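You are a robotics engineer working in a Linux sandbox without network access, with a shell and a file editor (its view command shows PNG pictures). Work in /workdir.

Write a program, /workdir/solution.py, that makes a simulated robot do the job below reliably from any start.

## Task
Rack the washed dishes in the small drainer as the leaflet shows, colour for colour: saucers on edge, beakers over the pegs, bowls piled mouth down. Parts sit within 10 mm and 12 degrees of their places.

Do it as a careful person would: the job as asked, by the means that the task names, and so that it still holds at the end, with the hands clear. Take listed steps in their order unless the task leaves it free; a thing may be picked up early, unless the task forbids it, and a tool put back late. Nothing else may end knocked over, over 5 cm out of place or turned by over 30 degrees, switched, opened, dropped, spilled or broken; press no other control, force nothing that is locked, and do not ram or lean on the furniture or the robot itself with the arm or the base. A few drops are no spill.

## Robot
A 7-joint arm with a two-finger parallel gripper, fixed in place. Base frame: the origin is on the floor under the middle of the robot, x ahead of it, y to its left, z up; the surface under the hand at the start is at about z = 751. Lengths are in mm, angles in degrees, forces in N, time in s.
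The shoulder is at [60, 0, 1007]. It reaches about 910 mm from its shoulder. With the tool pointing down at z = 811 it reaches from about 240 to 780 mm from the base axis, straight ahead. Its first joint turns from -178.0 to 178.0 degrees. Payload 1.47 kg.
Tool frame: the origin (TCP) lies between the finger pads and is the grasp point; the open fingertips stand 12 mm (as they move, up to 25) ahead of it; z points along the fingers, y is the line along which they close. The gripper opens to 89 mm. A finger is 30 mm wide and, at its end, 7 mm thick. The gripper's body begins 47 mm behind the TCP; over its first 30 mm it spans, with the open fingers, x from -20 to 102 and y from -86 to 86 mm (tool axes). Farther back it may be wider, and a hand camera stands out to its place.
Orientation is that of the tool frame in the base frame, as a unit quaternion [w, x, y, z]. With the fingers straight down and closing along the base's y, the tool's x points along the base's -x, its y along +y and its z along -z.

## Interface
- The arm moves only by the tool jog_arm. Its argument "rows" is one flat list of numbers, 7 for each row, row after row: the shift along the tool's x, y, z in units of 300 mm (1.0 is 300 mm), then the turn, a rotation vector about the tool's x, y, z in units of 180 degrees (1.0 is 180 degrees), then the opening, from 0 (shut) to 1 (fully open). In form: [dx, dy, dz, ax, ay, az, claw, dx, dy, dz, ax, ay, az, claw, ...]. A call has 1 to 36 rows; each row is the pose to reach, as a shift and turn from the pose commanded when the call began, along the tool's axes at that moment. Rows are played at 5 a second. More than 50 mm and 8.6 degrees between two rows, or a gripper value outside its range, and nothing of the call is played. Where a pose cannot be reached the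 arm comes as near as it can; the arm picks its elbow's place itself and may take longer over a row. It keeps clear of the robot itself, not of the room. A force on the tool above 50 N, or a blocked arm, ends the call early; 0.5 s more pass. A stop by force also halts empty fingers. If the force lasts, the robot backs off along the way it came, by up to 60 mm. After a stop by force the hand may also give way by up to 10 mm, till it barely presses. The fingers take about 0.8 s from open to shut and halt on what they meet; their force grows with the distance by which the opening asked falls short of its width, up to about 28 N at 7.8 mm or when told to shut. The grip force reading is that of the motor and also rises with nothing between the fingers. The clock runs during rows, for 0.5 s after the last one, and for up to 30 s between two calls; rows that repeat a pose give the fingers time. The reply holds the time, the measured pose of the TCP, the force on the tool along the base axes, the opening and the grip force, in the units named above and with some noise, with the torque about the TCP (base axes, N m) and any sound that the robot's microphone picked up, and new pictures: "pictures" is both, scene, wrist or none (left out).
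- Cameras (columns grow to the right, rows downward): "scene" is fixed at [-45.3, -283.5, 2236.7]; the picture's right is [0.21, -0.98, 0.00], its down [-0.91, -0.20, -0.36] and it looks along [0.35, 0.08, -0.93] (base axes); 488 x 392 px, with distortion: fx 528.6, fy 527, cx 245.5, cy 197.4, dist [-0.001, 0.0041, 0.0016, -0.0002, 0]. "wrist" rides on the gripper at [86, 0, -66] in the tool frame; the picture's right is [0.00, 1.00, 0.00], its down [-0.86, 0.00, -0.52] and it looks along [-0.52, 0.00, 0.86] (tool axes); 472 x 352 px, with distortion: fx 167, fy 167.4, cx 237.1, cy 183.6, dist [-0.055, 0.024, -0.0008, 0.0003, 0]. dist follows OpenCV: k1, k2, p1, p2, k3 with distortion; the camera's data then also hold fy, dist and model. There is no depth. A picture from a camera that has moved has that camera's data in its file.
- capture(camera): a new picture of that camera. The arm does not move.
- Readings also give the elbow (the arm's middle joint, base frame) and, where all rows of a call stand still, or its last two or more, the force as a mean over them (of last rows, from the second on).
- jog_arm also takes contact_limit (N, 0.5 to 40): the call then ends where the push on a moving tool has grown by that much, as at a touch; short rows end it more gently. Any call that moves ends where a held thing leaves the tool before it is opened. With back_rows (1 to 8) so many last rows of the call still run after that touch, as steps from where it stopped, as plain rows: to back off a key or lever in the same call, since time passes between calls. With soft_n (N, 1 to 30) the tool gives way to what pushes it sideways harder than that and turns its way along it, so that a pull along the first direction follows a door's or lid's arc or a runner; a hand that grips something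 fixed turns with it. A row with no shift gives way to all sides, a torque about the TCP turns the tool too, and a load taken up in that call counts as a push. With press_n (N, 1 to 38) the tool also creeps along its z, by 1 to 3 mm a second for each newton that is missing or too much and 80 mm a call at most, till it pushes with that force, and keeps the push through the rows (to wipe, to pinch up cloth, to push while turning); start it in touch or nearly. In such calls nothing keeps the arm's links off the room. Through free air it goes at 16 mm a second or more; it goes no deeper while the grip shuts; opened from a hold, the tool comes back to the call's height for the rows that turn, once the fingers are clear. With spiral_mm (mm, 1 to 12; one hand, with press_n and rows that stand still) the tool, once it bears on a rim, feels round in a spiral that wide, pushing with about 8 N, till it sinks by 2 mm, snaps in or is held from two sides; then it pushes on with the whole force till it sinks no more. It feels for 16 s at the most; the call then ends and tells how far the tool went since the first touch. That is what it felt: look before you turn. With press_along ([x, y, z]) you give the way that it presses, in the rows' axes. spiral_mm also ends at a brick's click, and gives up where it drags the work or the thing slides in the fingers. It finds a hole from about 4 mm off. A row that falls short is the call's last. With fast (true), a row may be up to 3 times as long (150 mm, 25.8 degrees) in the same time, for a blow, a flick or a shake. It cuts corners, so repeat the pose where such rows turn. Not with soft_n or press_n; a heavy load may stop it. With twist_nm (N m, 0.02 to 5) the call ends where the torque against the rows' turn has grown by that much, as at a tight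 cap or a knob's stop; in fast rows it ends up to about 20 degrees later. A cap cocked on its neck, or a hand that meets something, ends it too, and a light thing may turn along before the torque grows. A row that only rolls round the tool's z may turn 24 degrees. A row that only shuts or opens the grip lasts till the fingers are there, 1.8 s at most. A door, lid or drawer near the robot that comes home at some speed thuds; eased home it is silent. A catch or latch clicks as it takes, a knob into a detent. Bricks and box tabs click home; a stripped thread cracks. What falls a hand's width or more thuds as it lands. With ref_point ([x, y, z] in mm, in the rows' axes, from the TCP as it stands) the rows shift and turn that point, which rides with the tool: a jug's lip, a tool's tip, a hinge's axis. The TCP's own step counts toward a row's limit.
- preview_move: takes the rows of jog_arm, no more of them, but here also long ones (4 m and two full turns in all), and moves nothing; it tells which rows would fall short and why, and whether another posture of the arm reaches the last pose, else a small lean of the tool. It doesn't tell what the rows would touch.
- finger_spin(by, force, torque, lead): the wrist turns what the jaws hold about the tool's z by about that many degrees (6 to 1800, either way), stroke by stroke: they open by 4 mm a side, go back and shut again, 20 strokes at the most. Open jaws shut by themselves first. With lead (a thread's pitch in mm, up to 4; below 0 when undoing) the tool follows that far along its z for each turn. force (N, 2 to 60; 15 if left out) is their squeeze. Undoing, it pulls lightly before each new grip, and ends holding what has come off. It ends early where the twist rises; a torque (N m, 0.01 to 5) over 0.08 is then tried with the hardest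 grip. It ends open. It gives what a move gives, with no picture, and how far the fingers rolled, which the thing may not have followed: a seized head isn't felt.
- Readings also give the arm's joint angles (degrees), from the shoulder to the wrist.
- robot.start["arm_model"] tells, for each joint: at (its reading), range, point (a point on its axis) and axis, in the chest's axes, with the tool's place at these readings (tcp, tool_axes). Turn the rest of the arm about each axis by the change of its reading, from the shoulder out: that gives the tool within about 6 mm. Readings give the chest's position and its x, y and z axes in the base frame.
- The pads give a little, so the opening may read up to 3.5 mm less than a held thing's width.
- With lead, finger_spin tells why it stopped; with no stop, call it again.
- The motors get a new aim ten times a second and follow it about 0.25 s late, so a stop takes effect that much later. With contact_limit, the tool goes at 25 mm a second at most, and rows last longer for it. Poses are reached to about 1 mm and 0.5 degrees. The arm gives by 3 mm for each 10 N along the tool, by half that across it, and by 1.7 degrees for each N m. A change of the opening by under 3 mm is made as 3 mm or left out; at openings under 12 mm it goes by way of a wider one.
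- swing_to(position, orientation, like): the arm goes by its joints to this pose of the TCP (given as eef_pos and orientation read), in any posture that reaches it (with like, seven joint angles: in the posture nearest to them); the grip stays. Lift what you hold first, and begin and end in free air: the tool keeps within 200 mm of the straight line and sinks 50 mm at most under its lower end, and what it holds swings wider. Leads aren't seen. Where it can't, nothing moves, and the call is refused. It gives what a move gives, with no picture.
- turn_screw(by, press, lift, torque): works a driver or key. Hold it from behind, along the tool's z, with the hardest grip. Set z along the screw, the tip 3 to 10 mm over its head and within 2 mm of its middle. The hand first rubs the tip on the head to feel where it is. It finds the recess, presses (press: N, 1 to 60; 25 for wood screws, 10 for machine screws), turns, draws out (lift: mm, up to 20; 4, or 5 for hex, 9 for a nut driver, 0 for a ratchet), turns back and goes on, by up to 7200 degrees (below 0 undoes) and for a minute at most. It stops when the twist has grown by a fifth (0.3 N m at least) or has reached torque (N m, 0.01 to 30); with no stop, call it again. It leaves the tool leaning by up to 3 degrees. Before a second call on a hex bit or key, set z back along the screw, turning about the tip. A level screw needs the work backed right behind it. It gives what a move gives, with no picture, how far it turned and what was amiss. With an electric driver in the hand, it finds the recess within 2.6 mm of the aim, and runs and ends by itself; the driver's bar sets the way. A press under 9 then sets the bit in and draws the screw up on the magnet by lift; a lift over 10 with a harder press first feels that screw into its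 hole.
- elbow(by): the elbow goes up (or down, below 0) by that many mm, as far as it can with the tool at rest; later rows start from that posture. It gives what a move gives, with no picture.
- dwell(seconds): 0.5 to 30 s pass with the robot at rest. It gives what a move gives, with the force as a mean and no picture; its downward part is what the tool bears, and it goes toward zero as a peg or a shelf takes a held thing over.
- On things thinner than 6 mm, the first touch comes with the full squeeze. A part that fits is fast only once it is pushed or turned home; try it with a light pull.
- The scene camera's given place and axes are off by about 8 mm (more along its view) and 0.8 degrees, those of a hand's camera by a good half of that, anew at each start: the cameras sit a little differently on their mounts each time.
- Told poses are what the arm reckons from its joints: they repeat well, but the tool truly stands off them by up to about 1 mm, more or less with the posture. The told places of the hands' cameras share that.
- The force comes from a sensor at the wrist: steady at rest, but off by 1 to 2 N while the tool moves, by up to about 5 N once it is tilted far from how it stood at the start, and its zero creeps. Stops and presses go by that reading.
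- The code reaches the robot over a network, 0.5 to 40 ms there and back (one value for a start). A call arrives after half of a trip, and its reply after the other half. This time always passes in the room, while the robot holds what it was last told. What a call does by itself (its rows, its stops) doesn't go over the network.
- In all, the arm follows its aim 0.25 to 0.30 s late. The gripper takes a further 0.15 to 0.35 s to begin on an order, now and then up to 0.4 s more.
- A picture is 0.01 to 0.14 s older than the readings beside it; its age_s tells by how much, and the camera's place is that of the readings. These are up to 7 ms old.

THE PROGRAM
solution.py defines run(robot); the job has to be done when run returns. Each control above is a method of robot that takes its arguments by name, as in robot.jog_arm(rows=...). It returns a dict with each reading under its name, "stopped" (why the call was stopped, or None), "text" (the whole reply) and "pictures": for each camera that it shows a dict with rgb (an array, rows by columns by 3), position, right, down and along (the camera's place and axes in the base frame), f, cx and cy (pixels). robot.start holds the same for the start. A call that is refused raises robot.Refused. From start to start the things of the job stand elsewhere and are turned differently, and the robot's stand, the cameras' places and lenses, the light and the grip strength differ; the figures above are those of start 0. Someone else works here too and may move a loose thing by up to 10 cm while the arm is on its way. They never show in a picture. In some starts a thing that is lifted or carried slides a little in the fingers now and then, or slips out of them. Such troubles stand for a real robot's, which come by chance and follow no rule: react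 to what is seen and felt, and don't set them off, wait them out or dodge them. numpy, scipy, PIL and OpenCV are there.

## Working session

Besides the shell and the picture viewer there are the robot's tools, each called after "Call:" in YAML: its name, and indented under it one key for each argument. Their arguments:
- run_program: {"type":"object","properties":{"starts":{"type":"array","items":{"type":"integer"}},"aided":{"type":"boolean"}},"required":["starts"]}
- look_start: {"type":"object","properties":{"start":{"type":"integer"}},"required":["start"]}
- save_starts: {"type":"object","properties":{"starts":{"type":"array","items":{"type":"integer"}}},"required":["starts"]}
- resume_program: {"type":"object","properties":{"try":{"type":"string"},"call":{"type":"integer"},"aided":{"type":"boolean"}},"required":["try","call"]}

Start 0 reads:
time_s: 0.0
eef_pos: [307.9, -326.4, 1022.0]
orientation: [0.0, 0.0, 1.0, 0.0]
contact_force: [0.0, 0.0, 0.0]
moment: [0.0, 0.0, 0.0]
finger_gap: 88.9
finger_force: 0.1
joint angles: [-52.2, -13.2, -0.5, 121.7, -0.1, 71.5, 127.3]
elbow: [49.9, 11.9, 1304.0]
chest position: [-0.2, -0.1, 1007.1]
chest axes: [[1.0, 0.0, 0.0], [0.0, 1.0, 0.0], [0.0, 0.0, 1.0]]
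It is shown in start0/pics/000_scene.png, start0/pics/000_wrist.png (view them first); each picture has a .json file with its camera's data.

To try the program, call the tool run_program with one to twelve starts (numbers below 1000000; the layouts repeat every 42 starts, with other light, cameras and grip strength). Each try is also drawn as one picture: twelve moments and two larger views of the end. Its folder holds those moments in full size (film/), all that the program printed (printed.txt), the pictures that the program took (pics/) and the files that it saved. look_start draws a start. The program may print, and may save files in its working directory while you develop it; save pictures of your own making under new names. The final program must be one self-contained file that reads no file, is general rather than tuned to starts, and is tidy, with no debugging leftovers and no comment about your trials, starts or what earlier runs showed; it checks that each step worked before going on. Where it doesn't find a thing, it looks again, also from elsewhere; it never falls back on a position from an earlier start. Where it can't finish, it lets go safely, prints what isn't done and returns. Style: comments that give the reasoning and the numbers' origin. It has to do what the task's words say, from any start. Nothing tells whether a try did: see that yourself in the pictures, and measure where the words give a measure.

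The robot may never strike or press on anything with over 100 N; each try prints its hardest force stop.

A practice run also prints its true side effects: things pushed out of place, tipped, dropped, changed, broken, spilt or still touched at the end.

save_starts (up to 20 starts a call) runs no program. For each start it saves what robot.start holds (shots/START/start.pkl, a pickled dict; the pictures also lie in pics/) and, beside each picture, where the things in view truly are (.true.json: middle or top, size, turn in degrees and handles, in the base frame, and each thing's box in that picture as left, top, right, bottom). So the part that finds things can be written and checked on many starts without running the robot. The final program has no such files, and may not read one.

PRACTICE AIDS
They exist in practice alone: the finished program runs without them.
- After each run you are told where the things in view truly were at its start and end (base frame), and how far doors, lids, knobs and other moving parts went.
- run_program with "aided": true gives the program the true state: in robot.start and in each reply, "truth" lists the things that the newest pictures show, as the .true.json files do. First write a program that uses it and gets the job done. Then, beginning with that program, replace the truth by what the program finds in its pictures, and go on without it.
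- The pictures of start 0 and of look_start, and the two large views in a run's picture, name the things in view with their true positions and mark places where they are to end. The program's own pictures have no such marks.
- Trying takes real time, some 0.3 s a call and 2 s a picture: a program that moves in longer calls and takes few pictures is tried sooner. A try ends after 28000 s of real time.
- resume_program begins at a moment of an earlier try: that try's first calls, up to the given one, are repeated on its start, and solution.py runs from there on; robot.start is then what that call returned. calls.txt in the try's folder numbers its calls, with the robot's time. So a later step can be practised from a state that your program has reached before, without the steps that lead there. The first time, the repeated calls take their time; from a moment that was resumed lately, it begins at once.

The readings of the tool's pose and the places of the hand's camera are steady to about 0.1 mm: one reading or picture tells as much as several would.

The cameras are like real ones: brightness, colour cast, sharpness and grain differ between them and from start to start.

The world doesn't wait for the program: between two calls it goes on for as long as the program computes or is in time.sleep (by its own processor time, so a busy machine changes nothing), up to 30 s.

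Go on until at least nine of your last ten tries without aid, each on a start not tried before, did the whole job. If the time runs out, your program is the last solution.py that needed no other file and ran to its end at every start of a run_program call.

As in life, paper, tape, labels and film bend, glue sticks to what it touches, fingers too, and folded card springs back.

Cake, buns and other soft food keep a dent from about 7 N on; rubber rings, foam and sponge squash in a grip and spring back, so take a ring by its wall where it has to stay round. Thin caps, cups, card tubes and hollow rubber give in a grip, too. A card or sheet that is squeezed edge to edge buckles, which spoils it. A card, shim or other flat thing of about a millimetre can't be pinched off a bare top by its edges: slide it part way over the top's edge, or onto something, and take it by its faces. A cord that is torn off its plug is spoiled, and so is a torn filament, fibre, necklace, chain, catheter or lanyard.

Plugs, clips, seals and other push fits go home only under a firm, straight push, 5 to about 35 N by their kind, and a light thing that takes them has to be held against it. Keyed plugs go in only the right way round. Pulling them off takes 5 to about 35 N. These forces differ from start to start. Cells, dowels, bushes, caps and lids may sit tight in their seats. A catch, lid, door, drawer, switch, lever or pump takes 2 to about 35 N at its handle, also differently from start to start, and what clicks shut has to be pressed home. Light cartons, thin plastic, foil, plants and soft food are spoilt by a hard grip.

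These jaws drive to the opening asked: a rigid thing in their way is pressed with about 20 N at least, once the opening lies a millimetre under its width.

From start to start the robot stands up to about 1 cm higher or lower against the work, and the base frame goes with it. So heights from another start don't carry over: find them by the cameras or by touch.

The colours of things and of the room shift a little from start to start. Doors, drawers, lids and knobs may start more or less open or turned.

```bash
cd /workdir; ls -laR . | head -50; cat start0/pics/*.json; nproc; free -g; python3 -c "import cv2, scipy, numpy; print(cv2.__version__, scipy.__version__, numpy.__version__)"; python3 --version; pip list 2>/dev/null
```

```text
.:
total 16
drwxr-xr-x  4 agent agent 4096 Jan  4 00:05 .
drwxr-xr-x 22 root  root  4096 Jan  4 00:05 ..
drwxr-xr-x  2 agent agent 4096 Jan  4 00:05 pics
drwxr-xr-x  3 agent agent 4096 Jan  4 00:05 start0

./pics:
total 8
drwxr-xr-x 2 agent agent 4096 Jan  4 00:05 .
drwxr-xr-x 4 agent agent 4096 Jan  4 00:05 ..

./start0:
total 12
drwxr-xr-x 3 agent agent 4096 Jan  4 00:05 .
drwxr-xr-x 4 agent agent 4096 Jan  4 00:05 ..
drwxr-xr-x 2 agent agent 4096 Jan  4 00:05 pics

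./start0/pics:
total 648
drwxr-xr-x 2 agent agent   4096 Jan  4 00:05 .
drwxr-xr-x 3 agent agent   4096 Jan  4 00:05 ..
-rw-r--r-- 1 agent agent    275 Jan  1  1970 000_scene.json
-rw-r--r-- 1 agent agent 351337 Jan  1  1970 000_scene.png
-rw-r--r-- 1 agent agent    271 Jan  1  1970 000_wrist.json
-rw-r--r-- 1 agent agent 291143 Jan  1  1970 000_wrist.png
{"position": [-45.3, -283.5, 2236.7], "right": [0.2095, -0.9778, 0.0], "down": [-0.9128, -0.1956, -0.3585], "along": [0.3506, 0.0751, -0.9335], "f": 528.6, "cx": 245.5, "cy": 197.4, "fy": 527.0, "dist": [-0.001, 0.0041, 0.0016, -0.0002, 0], "model": "radial", "age_s": 0.082}{"position": [220.6, -326.6, 1088.0], "right": [-0.0011, 1.0, 0.0016], "down": [0.8554, 0.0001, 0.5179], "along": [0.5179, 0.0019, -0.8554], "f": 167.0, "cx": 237.1, "cy": 183.6, "fy": 167.4, "dist": [-0.055, 0.024, -0.0008, 0.0003, 0], "model": "radial", "age_s": 0.076}2
               total        used        free      shared  buff/cache   available
Mem:               3           0           3           0           0           3
Swap:              0           0           0
4.12.0 1.16.1 2.3.5
Python 3.13.15
```

View /workdir/start0/pics/000_scene.png

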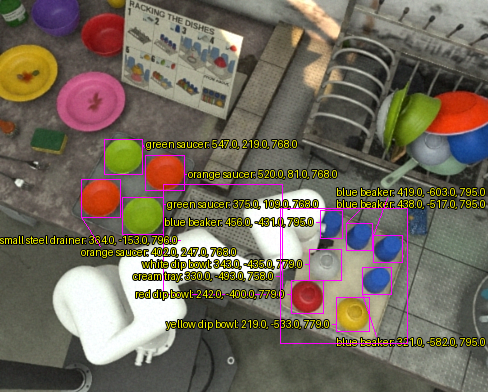

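View /workdir/start0/pics/000_wrist.png

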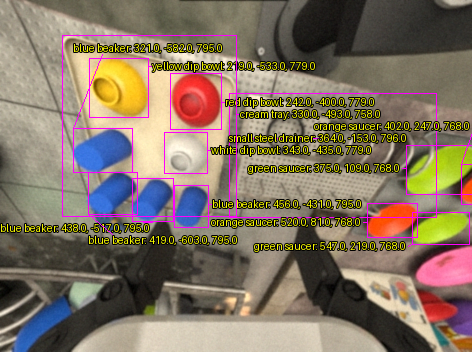

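Call:
save_starts:
  starts: [0,1,2,3,4,5,6,7,8,9,10,11,12,13,14,15,16,17,18,19]

```text
shots/0: start.pkl, pics/000_scene.true.json, pics/000_wrist.true.json
shots/1: start.pkl, pics/000_scene.true.json, pics/000_wrist.true.json
shots/2: start.pkl, pics/000_scene.true.json, pics/000_wrist.true.json
shots/3: start.pkl, pics/000_scene.true.json, pics/000_wrist.true.json
shots/4: start.pkl, pics/000_scene.true.json, pics/000_wrist.true.json
shots/5: start.pkl, pics/000_scene.true.json, pics/000_wrist.true.json
shots/6: start.pkl, pics/000_scene.true.json, pics/000_wrist.true.json
shots/7: start.pkl, pics/000_scene.true.json, pics/000_wrist.true.json
shots/8: start.pkl, pics/000_scene.true.json, pics/000_wrist.true.json
shots/9: start.pkl, pics/000_scene.true.json, pics/000_wrist.true.json
shots/10: start.pkl, pics/000_scene.true.json, pics/000_wrist.true.json
shots/11: start.pkl, pics/000_scene.true.json, pics/000_wrist.true.json
shots/12: start.pkl, pics/000_scene.true.json, pics/000_wrist.true.json
shots/13: start.pkl, pics/000_scene.true.json, pics/000_wrist.true.json
shots/14: start.pkl, pics/000_scene.true.json, pics/000_wrist.true.json
shots/15: start.pkl, pics/000_scene.true.json, pics/000_wrist.true.json
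shots/16: start.pkl, pics/000_scene.true.json, pics/000_wrist.true.json
shots/17: start.pkl, pics/000_scene.true.json, pics/000_wrist.true.json
shots/18: start.pkl, pics/000_scene.true.json, pics/000_wrist.true.json
shots/19: start.pkl, pics/000_scene.true.json, pics/000_wrist.true.json
```

Call:
look_start:
  start: 1

```text
time_s: 0.0
eef_pos: [361.4, 393.1, 1089.1]
orientation: [0.0, 0.0, 1.0, 0.0]
contact_force: [0.0, 0.0, 0.0]
moment: [0.0, 0.0, 0.0]
finger_gap: 88.8
finger_force: 0.0
joint angles: [52.3, 3.5, 0.2, 92.7, 0.0, 83.7, -127.4]
elbow: [102.9, 56.1, 1296.1]
chest position: [0.2, 0.0, 1007.0]
chest axes: [[1.0, 0.0, 0.0], [0.0, 1.0, 0.0], [0.0, 0.0, 1.0]]
pictures: runs/002_start1/pics/000_scene.png, runs/002_start1/pics/000_wrist.png
```

```bash
cd /workdir; cat shots/0/pics/000_scene.true.json; echo; ls shots/0/pics; python3 -c "
import pickle
d=pickle.load(open('shots/0/start.pkl','rb'))
for k,v in d.items():
    if k!='pictures': print(k, v)
for k,v in d['pictures'].items():
    print(k,{a:(b if a!='rgb' else b.shape) for a,b in v.items()})
"
```

```text
{"time_s": 0.0, "things": [{"name": "small steel drainer", "centre": [364.0, -153.0, 796.0], "size": [350.0, 212.0, 89.0], "yaw": -101.0, "tilt": 0, "foot_top_z": [751.0, 840.0], "box": [163, 184, 282, 294]}, {"name": "orange saucer", "centre": [402.0, 247.0, 768.0], "size": [116.0, 116.0, 25.0], "yaw": -101.0, "tilt": 0, "foot_top_z": [755.0, 780.0], "box": [81, 179, 120, 217]}, {"name": "green saucer", "centre": [375.0, 109.0, 768.0], "size": [116.0, 116.0, 25.0], "yaw": -61.0, "tilt": 0, "foot_top_z": [755.0, 780.0], "box": [122, 197, 163, 234]}, {"name": "orange saucer", "centre": [520.0, 81.0, 768.0], "size": [116.0, 116.0, 25.0], "yaw": -21.0, "tilt": 0, "foot_top_z": [755.0, 780.0], "box":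 [145, 155, 184, 190]}, {"name": "green saucer", "centre": [547.0, 219.0, 768.0], "size": [116.0, 116.0, 25.0], "yaw": 19.0, "tilt": 0, "foot_top_z": [755.0, 780.0], "box": [104, 139, 142, 174]}, {"name": "blue beaker", "centre": [456.0, -431.0, 795.0], "size": [68.0, 68.0, 78.0], "yaw": -102.0, "tilt": 180, "foot_top_z": [755.0, 834.0], "box": [320, 210, 342, 238]}, {"name": "blue beaker", "centre": [438.0, -517.0, 795.0], "size": [68.0, 68.0, 78.0], "yaw": -77.0, "tilt": 180, "foot_top_z": [755.0, 834.0], "box": [346, 223, 372, 250]}, {"name": "blue beaker", "centre": [419.0, -603.0, 795.0], "size": [68.0, 68.0, 78.0], "yaw": -52.0, "tilt": 180, "foot_top_z": [755.0, 834.0], "box": [373, 235, 402, 262]}, {"name": "blue beaker", "centre": [321.0, -582.0, 795.0], "size": [68.0, 68.0, 78.0], "yaw": -27.0, "tilt": 180, "foot_top_z": [755.0, 834.0], "box": [362, 267, 391, 294]}, {"name": "white dip bowl", "centre": [343.0, -435.0, 779.0], "size": [92.0, 90.0, 46.0], "yaw": -102.0, "tilt": 180, "foot_top_z": [755.0, 802.0], "box": [309, 249, 341, 280]}, {"name": "red dip bowl", "centre": [242.0, -400.0, 779.0], "size": [92.0, 90.0, 46.0], "yaw": -102.0, "tilt": 180, "foot_top_z": [755.0, 802.0], "box": [291, 280, 323, 313]}, {"name": "yellow dip bowl", "centre": [219.0, -533.0, 779.0], "size": [92.0, 90.0, 46.0], "yaw": -102.0, "tilt": 180, "foot_top_z": [755.0, 802.0], "box": [336, 297, 369, 331]}, {"name": "cream tray", "centre": [330.0, -493.0, 758.0], "size": [280.0, 320.0, 13.0], "yaw": -102.0, "tilt": 0, "foot_top_z": [751.0, 764.0], "box": [280, 208, 407, 343]}]}
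000_scene.json
000_scene.png
000_scene.true.json
000_wrist.json
000_wrist.png
000_wrist.true.json
stopped None
text time_s: 0.0
eef_pos: [307.9, -326.4, 1022.0]
orientation: [0.0, 0.0, 1.0, 0.0]
contact_force: [0.0, 0.0, 0.0]
moment: [0.0, 0.0, 0.0]
finger_gap: 88.9
finger_force: 0.1
joint angles: [-52.2, -13.2, -0.5, 121.7, -0.1, 71.5, 127.3]
elbow: [49.9, 11.9, 1304.0]
chest position: [-0.2, -0.1, 1007.1]
chest axes: [[1.0, 0.0, 0.0], [0.0, 1.0, 0.0], [0.0, 0.0, 1.0]]
time_s 0.0
eef_pos [307.9, -326.4, 1022.0]
orientation [0.0, 0.0, 1.0, 0.0]
contact_force [0.0, 0.0, 0.0]
moment [0.0, 0.0, 0.0]
finger_gap 88.9
finger_force 0.1
joint angles [-52.2, -13.2, -0.5, 121.7, -0.1, 71.5, 127.3]
elbow [49.9, 11.9, 1304.0]
chest position [-0.2, -0.1, 1007.1]
chest axes [[1.0, 0.0, 0.0], [0.0, 1.0, 0.0], [0.0, 0.0, 1.0]]
arm_model {'at': [-52.21, -13.16, -0.53, 121.7, -0.12, 71.48, 127.3], 'range': [[-175.0, 175.0], [-116.0, 118.0], [-175.0, 175.0], [-3.0, 181.0], [-175.0, 175.0], [-95.0, 178.0], [-175.0, 175.0]], 'point': [[60.0, 0.0, 0.0], [60.0, 0.0, 0.0], [19.1, 52.7, 285.3], [50.1, 12.0, 297.3], [261.7, -265.9, 261.9], [261.7, -265.9, 261.9], [307.8, -326.3, 164.8]], 'axis': [[0.0, 0.0, 1.0], [0.7902, 0.6128, 0.0], [-0.1396, 0.18, 0.9737], [0.7957, 0.6057, 0.0021], [0.5748, -0.754, -0.3179], [0.7953, 0.6062, 0.0001], [-0.0001, 0.0002, -1.0]], 'slides': [False, False, False, False, False, False, False], 'tcp': [307.8, -326.3, 15.1], 'tool_axes': [[-1.0, -0.0003, 0.0], [-0.0003, 1.0, 0.0002], [-0.0001, 0.0002, -1.0]]}
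scene {'position': array([ -45.3, -283.5, 2236.7]), 'right': array([ 0.2095, -0.9778,  0.    ]), 'down': array([-0.9128, -0.1956, -0.3585]), 'along': array([ 0.3506,  0.0751, -0.9335]), 'f': 528.6, 'cx': 245.5, 'cy': 197.4, 'fy': 527.0, 'dist': array([-0.001 ,  0.0041,  0.0016, -0.0002,  0.    ]), 'model': 'radial', 'age_s': 0.082, 'rgb': (392, 488, 3)}
wrist {'position': array([ 220.6, -326.6, 1088. ]), 'right': array([-0.0011,  1.    ,  0.0016]), 'down': array([8.554e-01, 1.000e-04, 5.179e-01]), 'along': array([ 0.5179,  0.0019, -0.8554]), 'f': 167.0, 'cx': 237.1, 'cy': 183.6, 'fy': 167.4, 'dist': array([-0.055 ,  0.024 , -0.0008,  0.0003,  0.    ]), 'model': 'radial', 'age_s': 0.076, 'rgb': (352, 472, 3)}
```

View /workdir/runs/002_start1/pics/000_scene.png

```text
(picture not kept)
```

View /workdir/runs/002_start1/pics/000_wrist.png

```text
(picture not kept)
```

```bash
cd /workdir; mkdir -p tools v; cat > tools/tab.py <<'E'
import pickle, json, numpy as np, sys, glob
for s in sorted(int(p.split('/')[1]) for p in glob.glob('shots/*')):
    d=pickle.load(open(f'shots/{s}/start.pkl','rb'))
    T=json.load(open(f'shots/{s}/pics/000_scene.true.json'))['things']
    dr=[t for t in T if 'drainer' in t['name']]
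    print('---',s,d['eef_pos'],d['orientation'],d['joint angles'],d['pictures']['scene']['position'],d['pictures']['scene']['f'],d['pictures']['wrist']['f'],d['pictures']['scene']['rgb'].shape,d['pictures']['wrist']['rgb'].shape)
    if not dr: print('no drainer'); continue
    dr=dr[0]
    a=np.radians(dr['yaw']);R=np.array([[np.cos(a),-np.sin(a)],[np.sin(a),np.cos(a)]])
    print('  drainer',dr['centre'],dr['yaw'],dr['size'],dr['foot_top_z'], 'robot at',np.round(R.T@(-np.array(dr['centre'][:2]))))
    print('  ',' '.join(f"{t['name'].split()[0]}-{t['name'].split()[-1][:2]}{np.round(R.T@(np.array(t['centre'][:2])-dr['centre'][:2])).astype(int)}" for t in T if t is not dr))
    print('  ',set((t['name'].split()[-1],tuple(t['size']),t['tilt']) for t in T))
E
python3 tools/tab.py
python3 - <<'E'
import pickle,cv2,numpy as np
for cam in ['scene','wrist']:
    ims=[pickle.load(open(f'shots/{s}/start.pkl','rb'))['pictures'][cam]['rgb'] for s in range(12)]
    h,w=ims[0].shape[:2]
    ims=[cv2.resize(i,(w,h)) for i in ims]
    g=np.vstack([np.hstack(ims[i*4:i*4+4]) for i in range(3)])
    cv2.imwrite(f'v/{cam}_grid.png',g[:,:,::-1])
E
```

```text
--- 0 [307.9, -326.4, 1022.0] [0.0, 0.0, 1.0, 0.0] [-52.2, -13.2, -0.5, 121.7, -0.1, 71.5, 127.3] [ -45.3 -283.5 2236.7] 528.6 167.0 (392, 488, 3) (352, 472, 3)
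  drainer [364.0, -153.0, 796.0] -101.0 [350.0, 212.0, 89.0] [751.0, 840.0] robot at [ -81. -387.]
   orange-sa[-400  -39] green-sa[-259  -39] orange-sa[-259  108] green-sa[-400  109] blue-be[255 143] blue-be[343 142] blue-be[431 140] blue-be[429  40] white-bo[281  33] red-bo[266 -73] yellow-bo[401 -70] cream-tr[340  31]
   {('bowl', (92.0, 90.0, 46.0), 180), ('tray', (280.0, 320.0, 13.0), 0), ('saucer', (116.0, 116.0, 25.0), 0), ('drainer', (350.0, 212.0, 89.0), 0), ('beaker', (68.0, 68.0, 78.0), 180)}
--- 1 [361.4, 393.1, 1089.1] [0.0, 0.0, 1.0, 0.0] [52.3, 3.5, 0.2, 92.7, 0.0, 83.7, -127.4] [ 294.1  -27.5 2239.9] 528.6 167.0 (392, 488, 3) (352, 472, 3)
  drainer [296.0, 412.0, 800.0] -31.0 [350.0, 212.0, 89.0] [755.0, 845.0] robot at [ -42. -506.]
   orange-sa[-399  -43] green-sa[-259  -41] orange-sa[-260  107] green-sa[-401  106] blue-be[259 157] blue-be[347 153] blue-be[435 147] blue-be[430  47] white-bo[282  46] red-bo[263 -60] yellow-bo[397 -61] cream-tr[341  43]
   {('bowl', (92.0, 90.0, 46.0), 180), ('tray', (280.0, 320.0, 13.0), 0), ('saucer', (116.0, 116.0, 25.0), 0), ('drainer', (350.0, 212.0, 89.0), 0), ('beaker', (68.0, 68.0, 78.0), 180)}
--- 2 [327.6, -335.9, 1084.2] [-0.001, -0.001, 1.0, 0.0] [-51.3, -9.5, -0.2, 107.9, -0.1, 81.6, 128.5] [ 174.2  269.3 1876.1] 397.5 167.0 (392, 488, 3) (352, 472, 3)
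  drainer [411.0, -26.0, 789.0] -90.0 [350.0, 212.0, 89.0] [744.0, 833.0] robot at [ -26. -411.]
   orange-sa[-400  -41] green-sa[-260  -40] orange-sa[-261  108] green-sa[-401  107] blue-be[246 152] blue-be[334 153] blue-be[422 153] blue-be[422  53] white-bo[274  42] red-bo[263 -64] yellow-bo[397 -57] cream-tr[334  43]
   {('bowl', (92.0, 90.0, 46.0), 180), ('tray', (280.0, 320.0, 13.0), 0), ('saucer', (116.0, 116.0, 25.0), 0), ('drainer', (350.0, 212.0, 89.0), 0), ('beaker', (68.0, 68.0, 78.0), 180)}
--- 3 [366.9, 387.8, 1110.2] [0.001, -0.001, 1.0, 0.001] [50.8, 3.9, 0.8, 88.8, -0.1, 87.2, -128.4] [ 234.3 -171.9 1911.9] 368.9 167.0 (392, 488, 3) (352, 472, 3)
  drainer [375.0, 109.0, 799.0] -87.0 [350.0, 212.0, 89.0] [755.0, 844.0] robot at [  89. -380.]
   orange-sa[-400  -41] green-sa[-260  -40] orange-sa[-261  108] green-sa[-401  107] blue-be[246 150] blue-be[334 151] blue-be[422 151] blue-be[422  51] white-bo[275  41] red-bo[263 -65] yellow-bo[397 -59] grey-tr[-331   33]
   {('bowl', (92.0, 90.0, 46.0), 180), ('saucer', (116.0, 116.0, 25.0), 0), ('tray', (280.0, 300.0, 13.0), 0), ('drainer', (350.0, 212.0, 89.0), 0), ('beaker', (68.0, 68.0, 78.0), 180)}
--- 4 [449.7, -287.6, 1032.5] [0.0, 0.0, 1.0, -0.001] [-33.9, 1.0, -2.6, 105.0, 0.0, 73.9, 143.5] [ 179.8  246.8 1929. ] 391.2 167.0 (392, 488, 3) (352, 472, 3)
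  drainer [392.0, 79.0, 800.0] -76.0 [350.0, 212.0, 89.0] [755.0, 844.0] robot at [ -18. -399.]
   orange-sa[-401  -36] green-sa[-261  -37] orange-sa[-260  111] green-sa[-400  112] blue-be[255 139] blue-be[343 136] blue-be[431 133] blue-be[428  33] white-bo[279  28] red-bo[263 -77] yellow-bo[398 -75] cream-tr[339  26] blue-sp[491 263]Traceback (most recent call last):
  File "/workdir/tools/tab.py", line 12, in <module>
    print('  ',set((t['name'].split()[-1],tuple(t['size']),t['tilt']) for t in T))
               ~~~^^^^^^^^^^^^^^^^^^^^^^^^^^^^^^^^^^^^^^^^^^^^^^^^^^^^^^^^^^^^^^^
  File "/workdir/tools/tab.py", line 12, in <genexpr>
    print('  ',set((t['name'].split()[-1],tuple(t['size']),t['tilt']) for t in T))
                                                ~^^^^^^^^
KeyError: 'size'
```

View /workdir/v/scene_grid.png

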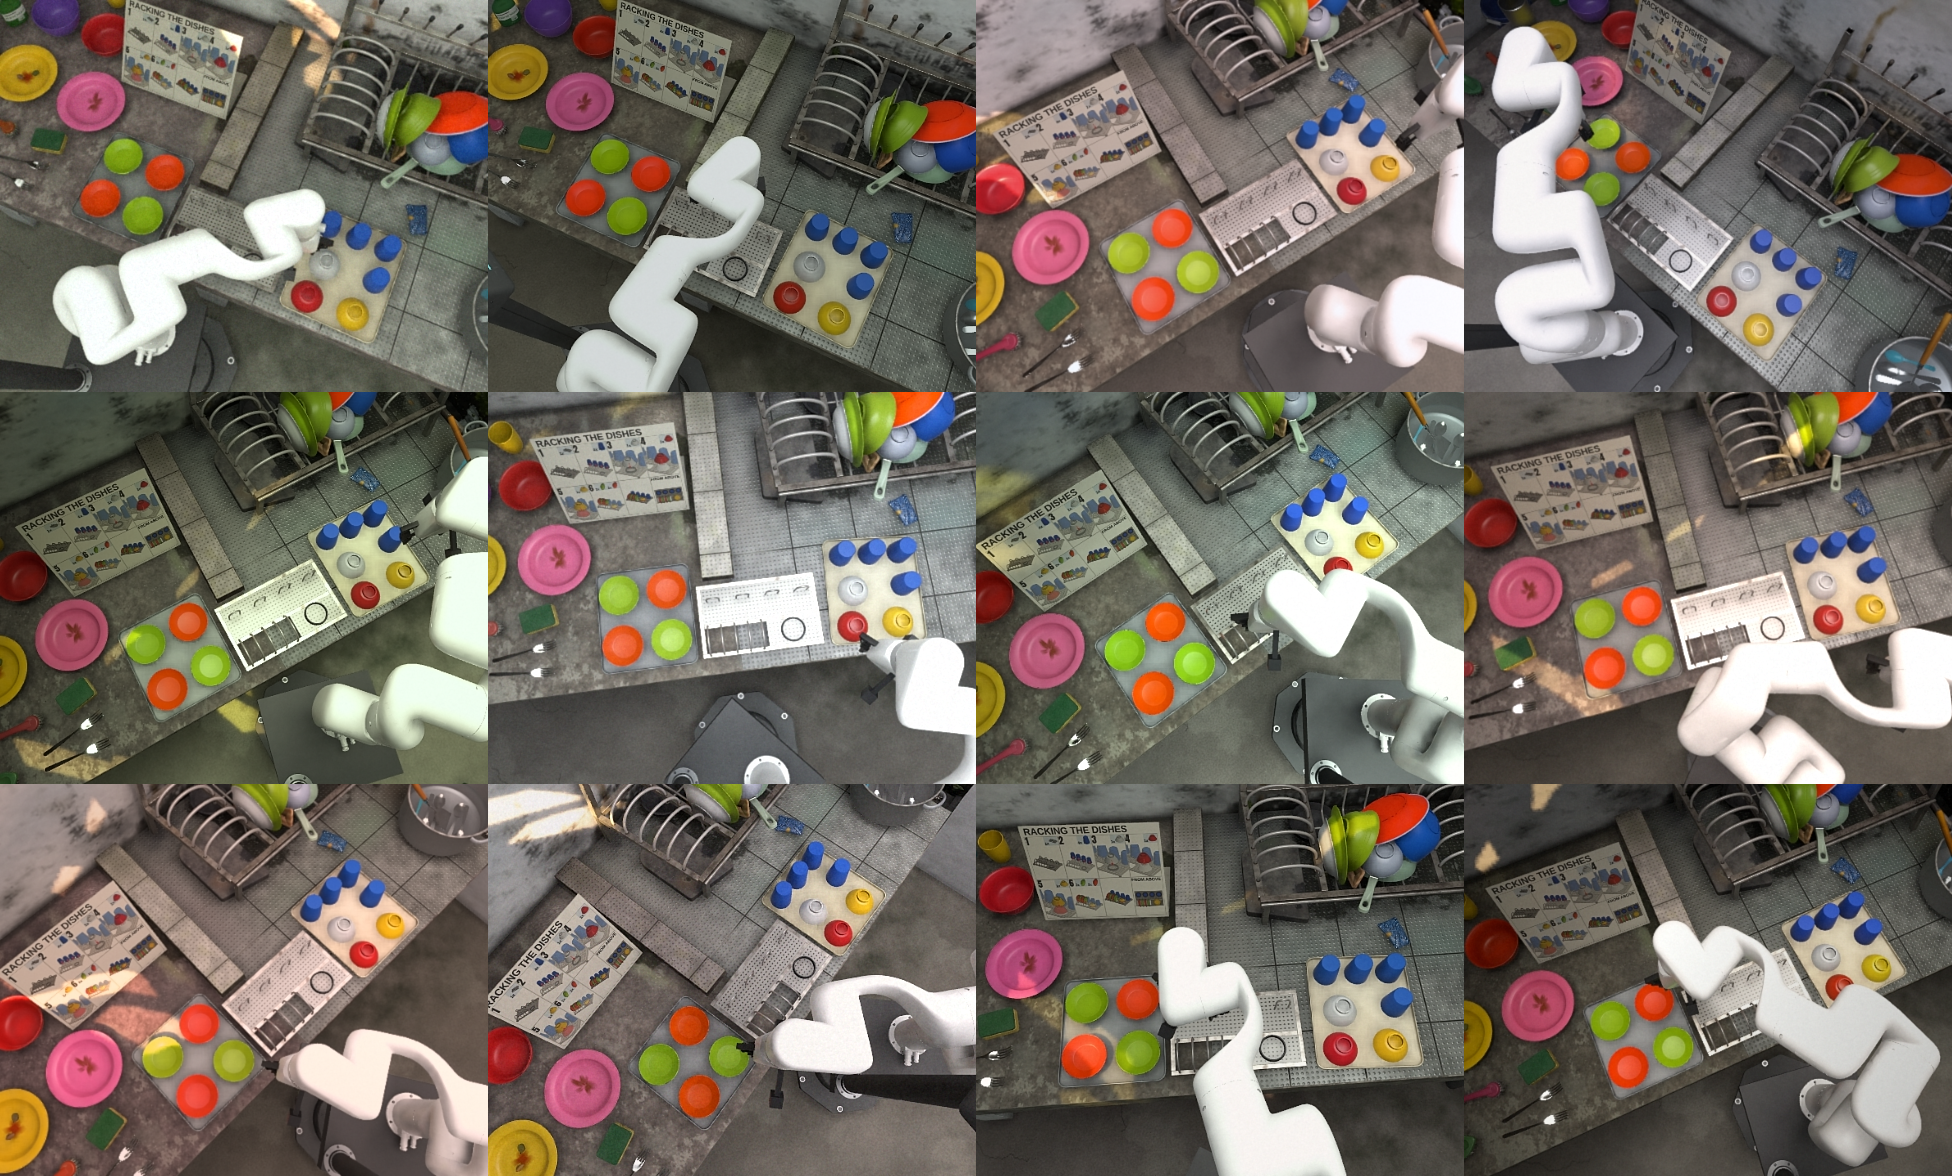

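View /workdir/v/wrist_grid.png

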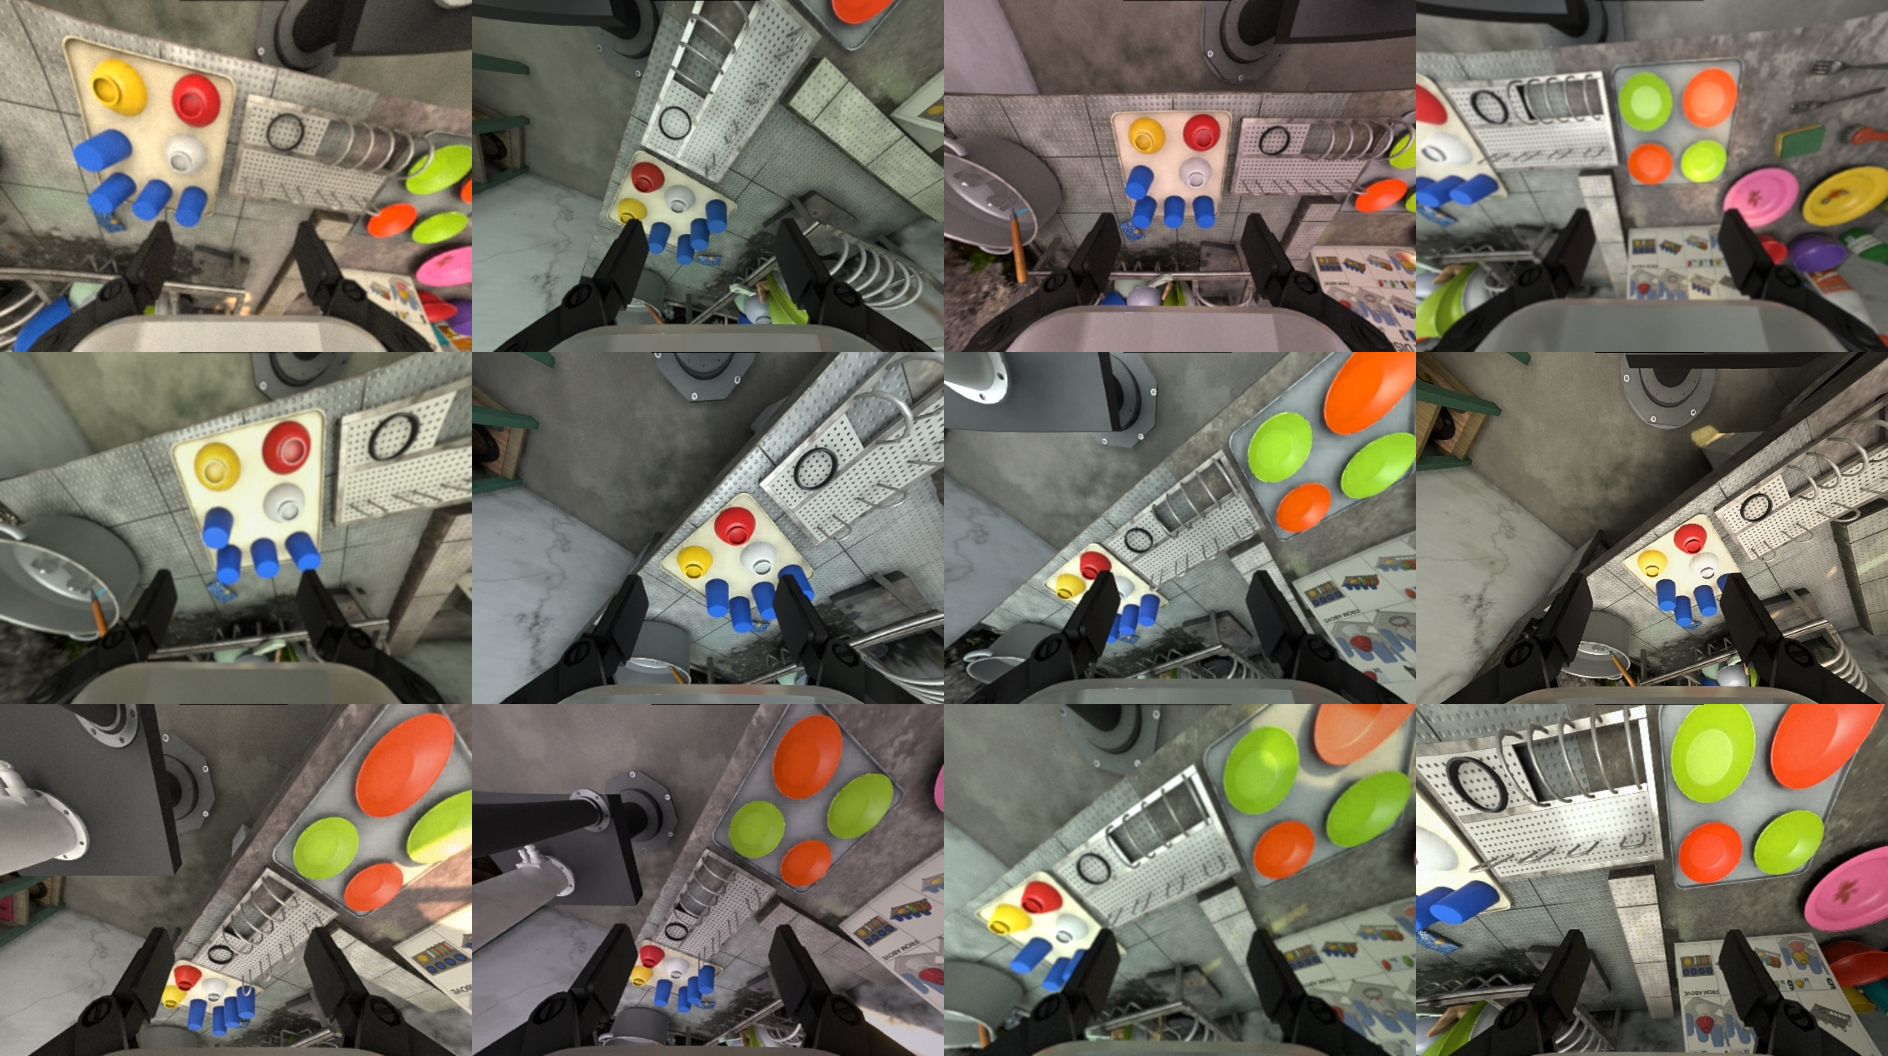

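Call:
save_starts:
  starts: [20,21,22,23,24,25,26,27,28,29]

```text
shots/20: start.pkl, pics/000_scene.true.json, pics/000_wrist.true.json
shots/21: start.pkl, pics/000_scene.true.json, pics/000_wrist.true.json
shots/22: start.pkl, pics/000_scene.true.json, pics/000_wrist.true.json
shots/23: start.pkl, pics/000_scene.true.json, pics/000_wrist.true.json
shots/24: start.pkl, pics/000_scene.true.json, pics/000_wrist.true.json
shots/25: start.pkl, pics/000_scene.true.json, pics/000_wrist.true.json
shots/26: start.pkl, pics/000_scene.true.json, pics/000_wrist.true.json
shots/27: start.pkl, pics/000_scene.true.json, pics/000_wrist.true.json
shots/28: start.pkl, pics/000_scene.true.json, pics/000_wrist.true.json
shots/29: start.pkl, pics/000_scene.true.json, pics/000_wrist.true.json
```

```bash
cd /workdir; cat > tools/tab.py <<'E'
import pickle, json, numpy as np, sys, glob
for s in sorted(int(p.split('/')[1]) for p in glob.glob('shots/*')):
    d=pickle.load(open(f'shots/{s}/start.pkl','rb'))
    T=json.load(open(f'shots/{s}/pics/000_scene.true.json'))['things']
    dr=[t for t in T if 'drainer' in t['name']]
    if not dr: print(s,'no drainer'); continue
    dr=dr[0]
    a=np.radians(dr['yaw']);R=np.array([[np.cos(a),-np.sin(a)],[np.sin(a),np.cos(a)]])
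    print(s,np.round(d['eef_pos']).astype(int),'dr',dr['centre'][:2],dr['yaw'],dr['foot_top_z'][0], 'shoulder at',np.round(R.T@(np.array([60,0])-np.array(dr['centre'][:2]))), round(d['chest position'][2]),
      ' '.join(f"{t['name'].split()[0][:2]}{np.round(R.T@(np.array(t['centre'][:2])-dr['centre'][:2])).astype(int)}" for t in T if 'bowl' in t['name'] or 'orange' in t['name']).replace('  ',' '))
E
python3 tools/tab.py
```

```text
0 [ 308 -326 1022] dr [364.0, -153.0] -101.0 751.0 shoulder at [ -92. -328.] 1007 or[-400 -39] or[-259 108] wh[281 33] re[266 -73] ye[401 -70]
1 [ 361  393 1089] dr [296.0, 412.0] -31.0 755.0 shoulder at [  10. -475.] 1007 or[-399 -43] or[-260 107] wh[282 46] re[263 -60] ye[397 -61]
2 [ 328 -336 1084] dr [411.0, -26.0] -90.0 744.0 shoulder at [ -26. -351.] 1007 or[-400 -41] or[-261 108] wh[274 42] re[263 -64] ye[397 -57]
3 [ 367  388 1110] dr [375.0, 109.0] -87.0 755.0 shoulder at [  92. -320.] 1007 or[-400 -41] or[-261 108] wh[275 41] re[263 -65] ye[397 -59]
4 [ 450 -288 1032] dr [392.0, 79.0] -76.0 755.0 shoulder at [  -4. -341.] 1007 or[-401 -36] or[-260 111] wh[279 28] re[263 -77] ye[398 -75]
5 [ 468   26 1020] dr [398.0, 311.0] -42.0 755.0 shoulder at [ -43. -457.] 1007 or[-401 -36] or[-260 111] wh[289 37] re[268 -68] ye[403 -72]
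6 [ 259  357 1065] dr [384.0, 356.0] -53.0 759.0 shoulder at [  89. -473.] 1007 or[-400 -40] or[-261 108] wh[275 41] re[263 -65] ye[397 -59]
7 [ 372  -79 1072] dr [412.0, 268.0] -50.0 743.0 shoulder at [ -21. -442.] 1007 or[-401 -37] or[-260 110] wh[282 34] re[262 -71] ye[397 -73]
8 [  86  355 1006] dr [335.0, 405.0] -33.0 751.0 shoulder at [ -10. -489.] 1007 or[-400 -36] or[-259 111] wh[273 24] re[260 -81] ye[394 -76]
9 [ -61  435 1081] dr [176.0, 432.0] -31.0 756.0 shoulder at [ 123. -430.] 1007 or[-402 -35] or[-263 114] wh[272 31] re[260 -74] ye[394 -68]
10 [ 411  341 1034] dr [462.0, 260.0] -60.0 755.0 shoulder at [  24. -478.] 1007 or[-399 -41] or[-260 107] wh[289 43] re[274 -62] ye[408 -61]
11 [ 450  288 1012] dr [399.0, 118.0] -82.0 753.0 shoulder at [  70. -352.] 1007 or[-401 -41] or[-260 108] wh[284 26] re[278 -80] ye[410 -69]
12 [ 412  339 1075] dr [449.0, 189.0] -59.0 748.0 shoulder at [ -38. -431.] 1007 or[-399 -39] or[-260 109] wh[275 40] re[264 -66] ye[397 -59]
13 [ 388  -60 1083] dr [415.0, -56.0] -89.0 753.0 shoulder at [ -62. -354.] 1007 or[-401 -39] or[-260 109] wh[275 39] re[263 -67] ye[397 -61]
14 [ 443    9 1084] dr [397.0, -36.0] -82.0 756.0 shoulder at [ -83. -329.] 1007 or[-403 -28] or[-260 117] wh[278 41] re[262 -64] ye[396 -65]
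15 [ 460  271 1021] dr [261.0, 461.0] -32.0 748.0 shoulder at [  74. -497.] 1007 or[-399 -42] or[-261 107] wh[290 38] re[276 -68] ye[410 -65]
16 [  16  461 1048] dr [324.0, 448.0] -40.0 759.0 shoulder at [  86. -513.] 1007 or[-400 -40] or[-260 108] wh[282 28] re[275 -79] ye[408 -68]
17 [ 404  141 1020] dr [313.0, 345.0] -39.0 753.0 shoulder at [  20. -427.] 1007 or[-402 -27] or[-254 112] wh[280 30] re[274 -76] ye[408 -63]
18 [ 171  378 1025] dr [385.0, 284.0] -42.0 752.0 shoulder at [ -51. -429.] 1007 or[-401 -36] or[-259 110] wh[282 32] re[268 -74] ye[402 -70]
19 [ 305 -314 1023] dr [376.0, -152.0] -105.0 754.0 shoulder at [ -65. -345.] 1007 or[-400 -40] or[-261 108] wh[275 41] re[263 -65] ye[397 -59]
20 [  75  503 1022] dr [347.0, 357.0] -40.0 759.0 shoulder at [  10. -458.] 1007 or[-401 -17] or[-259 130] wh[284 22] re[273 -84] ye[406 -78]
21 [ 351  381 1103] dr [454.0, 351.0] -60.0 757.0 shoulder at [ 107. -517.] 1007 or[-399 -42] or[-261 107] wh[287 32] re[278 -75] ye[411 -65]
22 [  44  474 1036] dr [277.0, 352.0] -38.0 755.0 shoulder at [  46. -411.] 1007 or[-403 -35] or[-259 110] wh[282 32] re[275 -74] ye[408 -62]
23 [ 469   61 1100] dr [358.0, 312.0] -51.0 750.0 shoulder at [  55. -428.] 1007 or[-400 -39] or[-260 109] wh[296 29] re[285 -77] ye[420 -70]
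24 [ 207  367 1055] dr [357.0, 341.0] -49.0 742.0 shoulder at [  63. -448.] 1007 or[-400 -38] or[-259 110] wh[286 29] re[270 -76] ye[404 -77]
25 [ 378  351 1034] dr [419.0, 222.0] -55.0 744.0 shoulder at [ -24. -421.] 1007 or[-401 -39] or[-261 109] wh[287 44] re[271 -61] ye[404 -62]
26 [ 452   99 1045] dr [307.0, 337.0] -40.0 750.0 shoulder at [  27. -417.] 1007 or[-400 -42] or[-261 107] wh[292 40] re[276 -65] ye[410 -65]
27 [ 195  464 1062] dr [386.0, 345.0] -57.0 744.0 shoulder at [ 112. -461.] 1007 or[-400 -37] or[-259 110] wh[291 33] re[279 -73] ye[413 -67]
28 [  89  381 1052] dr [336.0, 396.0] -40.0 745.0 shoulder at [  43. -481.] 1007 or[-400 -42] or[-261 107] wh[280 32] re[267 -75] ye[401 -71]
29 [ 369  131 1085] dr [401.0, 4.0] -83.0 753.0 shoulder at [ -38. -339.] 1007 or[-401 -37] or[-259 110] wh[281 29] re[265 -77] ye[399 -76]
```

```bash
cd /workdir; cat > tools/common.py <<'E'
import pickle, json, numpy as np, cv2, glob
def load(s):
    d=pickle.load(open(f'/workdir/shots/{s}/start.pkl','rb'))
    T=json.load(open(f'/workdir/shots/{s}/pics/000_scene.true.json'))['things']
    return d,T
def dframe(T):
    dr=[t for t in T if 'drainer' in t['name']][0]
    a=np.radians(dr['yaw']);R=np.array([[np.cos(a),-np.sin(a),0],[np.sin(a),np.cos(a),0],[0,0,1]])
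    return R,np.array([dr['centre'][0],dr['centre'][1],dr['foot_top_z'][0]])
def proj(p,X):
    X=np.atleast_2d(X)-p['position']
    x=X@p['right'];y=X@p['down'];z=X@p['along']
    x=x/z;y=y/z;k1,k2,p1,p2,k3=p['dist'];r=x*x+y*y
    g=1+k1*r+k2*r*r+k3*r**3
    return np.c_[p['f']*(x*g+2*p1*x*y+p2*(r+2*x*x))+p['cx'],p['fy']*(y*g+p1*(r+2*y*y)+2*p2*x*y)+p['cy']]
def ray(p,uv):
    K=np.array([[p['f'],0,p['cx']],[0,p['fy'],p['cy']],[0,0,1]])
    n=cv2.undistortPointsIter(np.array(uv,float).reshape(-1,1,2),K,np.array(p['dist'],float),None,None,(3,50,1e-9)).reshape(-1,2)
    d=n[:,:1]*p['right']+n[:,1:]*p['down']+p['along']
    return d/np.linalg.norm(d,axis=1,keepdims=True)
def tri(os,ds):
    A=sum(np.eye(3)-np.outer(d,d) for d in ds);b=sum((np.eye(3)-np.outer(d,d))@o for o,d in zip(os,ds))
    return np.linalg.solve(A,b)
E
cat > tools/leaf.py <<'E'
from common import *
obs={0:[None,(244,35),(225,121),(122,82)],2:[(0,131),(148,70),(181,147),(73,205)],5:[(42,38),(186,30),(204,114),(77,131)],10:[(42,38),(188,36),(193,132),(68,135)]}
C=[]
for k in range(4):
    os=[];ds=[]
    for s,o in obs.items():
        if o[k] is None: continue
        d,T=load(s);R,t=dframe(T);p=d['pictures']['scene']
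        os.append(R.T@(p['position']-t));ds.append(R.T@ray(p,o[k])[0])
    C.append(tri(os,ds))
C=np.array(C);print(C.round())
ims=[]
for s in range(30):
    d,T=load(s);R,t=dframe(T);p=d['pictures']['scene']
    uv=proj(p,C@R.T+t)
    H=cv2.getPerspectiveTransform(np.float32(uv),np.float32([[20,20],[300,20],[300,220],[20,220]]))
    ims.append(cv2.warpPerspective(p['rgb'],H,(320,240),flags=cv2.INTER_CUBIC))
cv2.imwrite('/workdir/v/leaf.png',np.vstack([np.hstack(ims[i*6:i*6+6]) for i in range(5)])[:,:,::-1])
E
python3 tools/leaf.py
```

```text
[[-569.  576.  181.]
 [-159.  477.  286.]
 [-163.  344.   51.]
 [-511.  326.   85.]]
```

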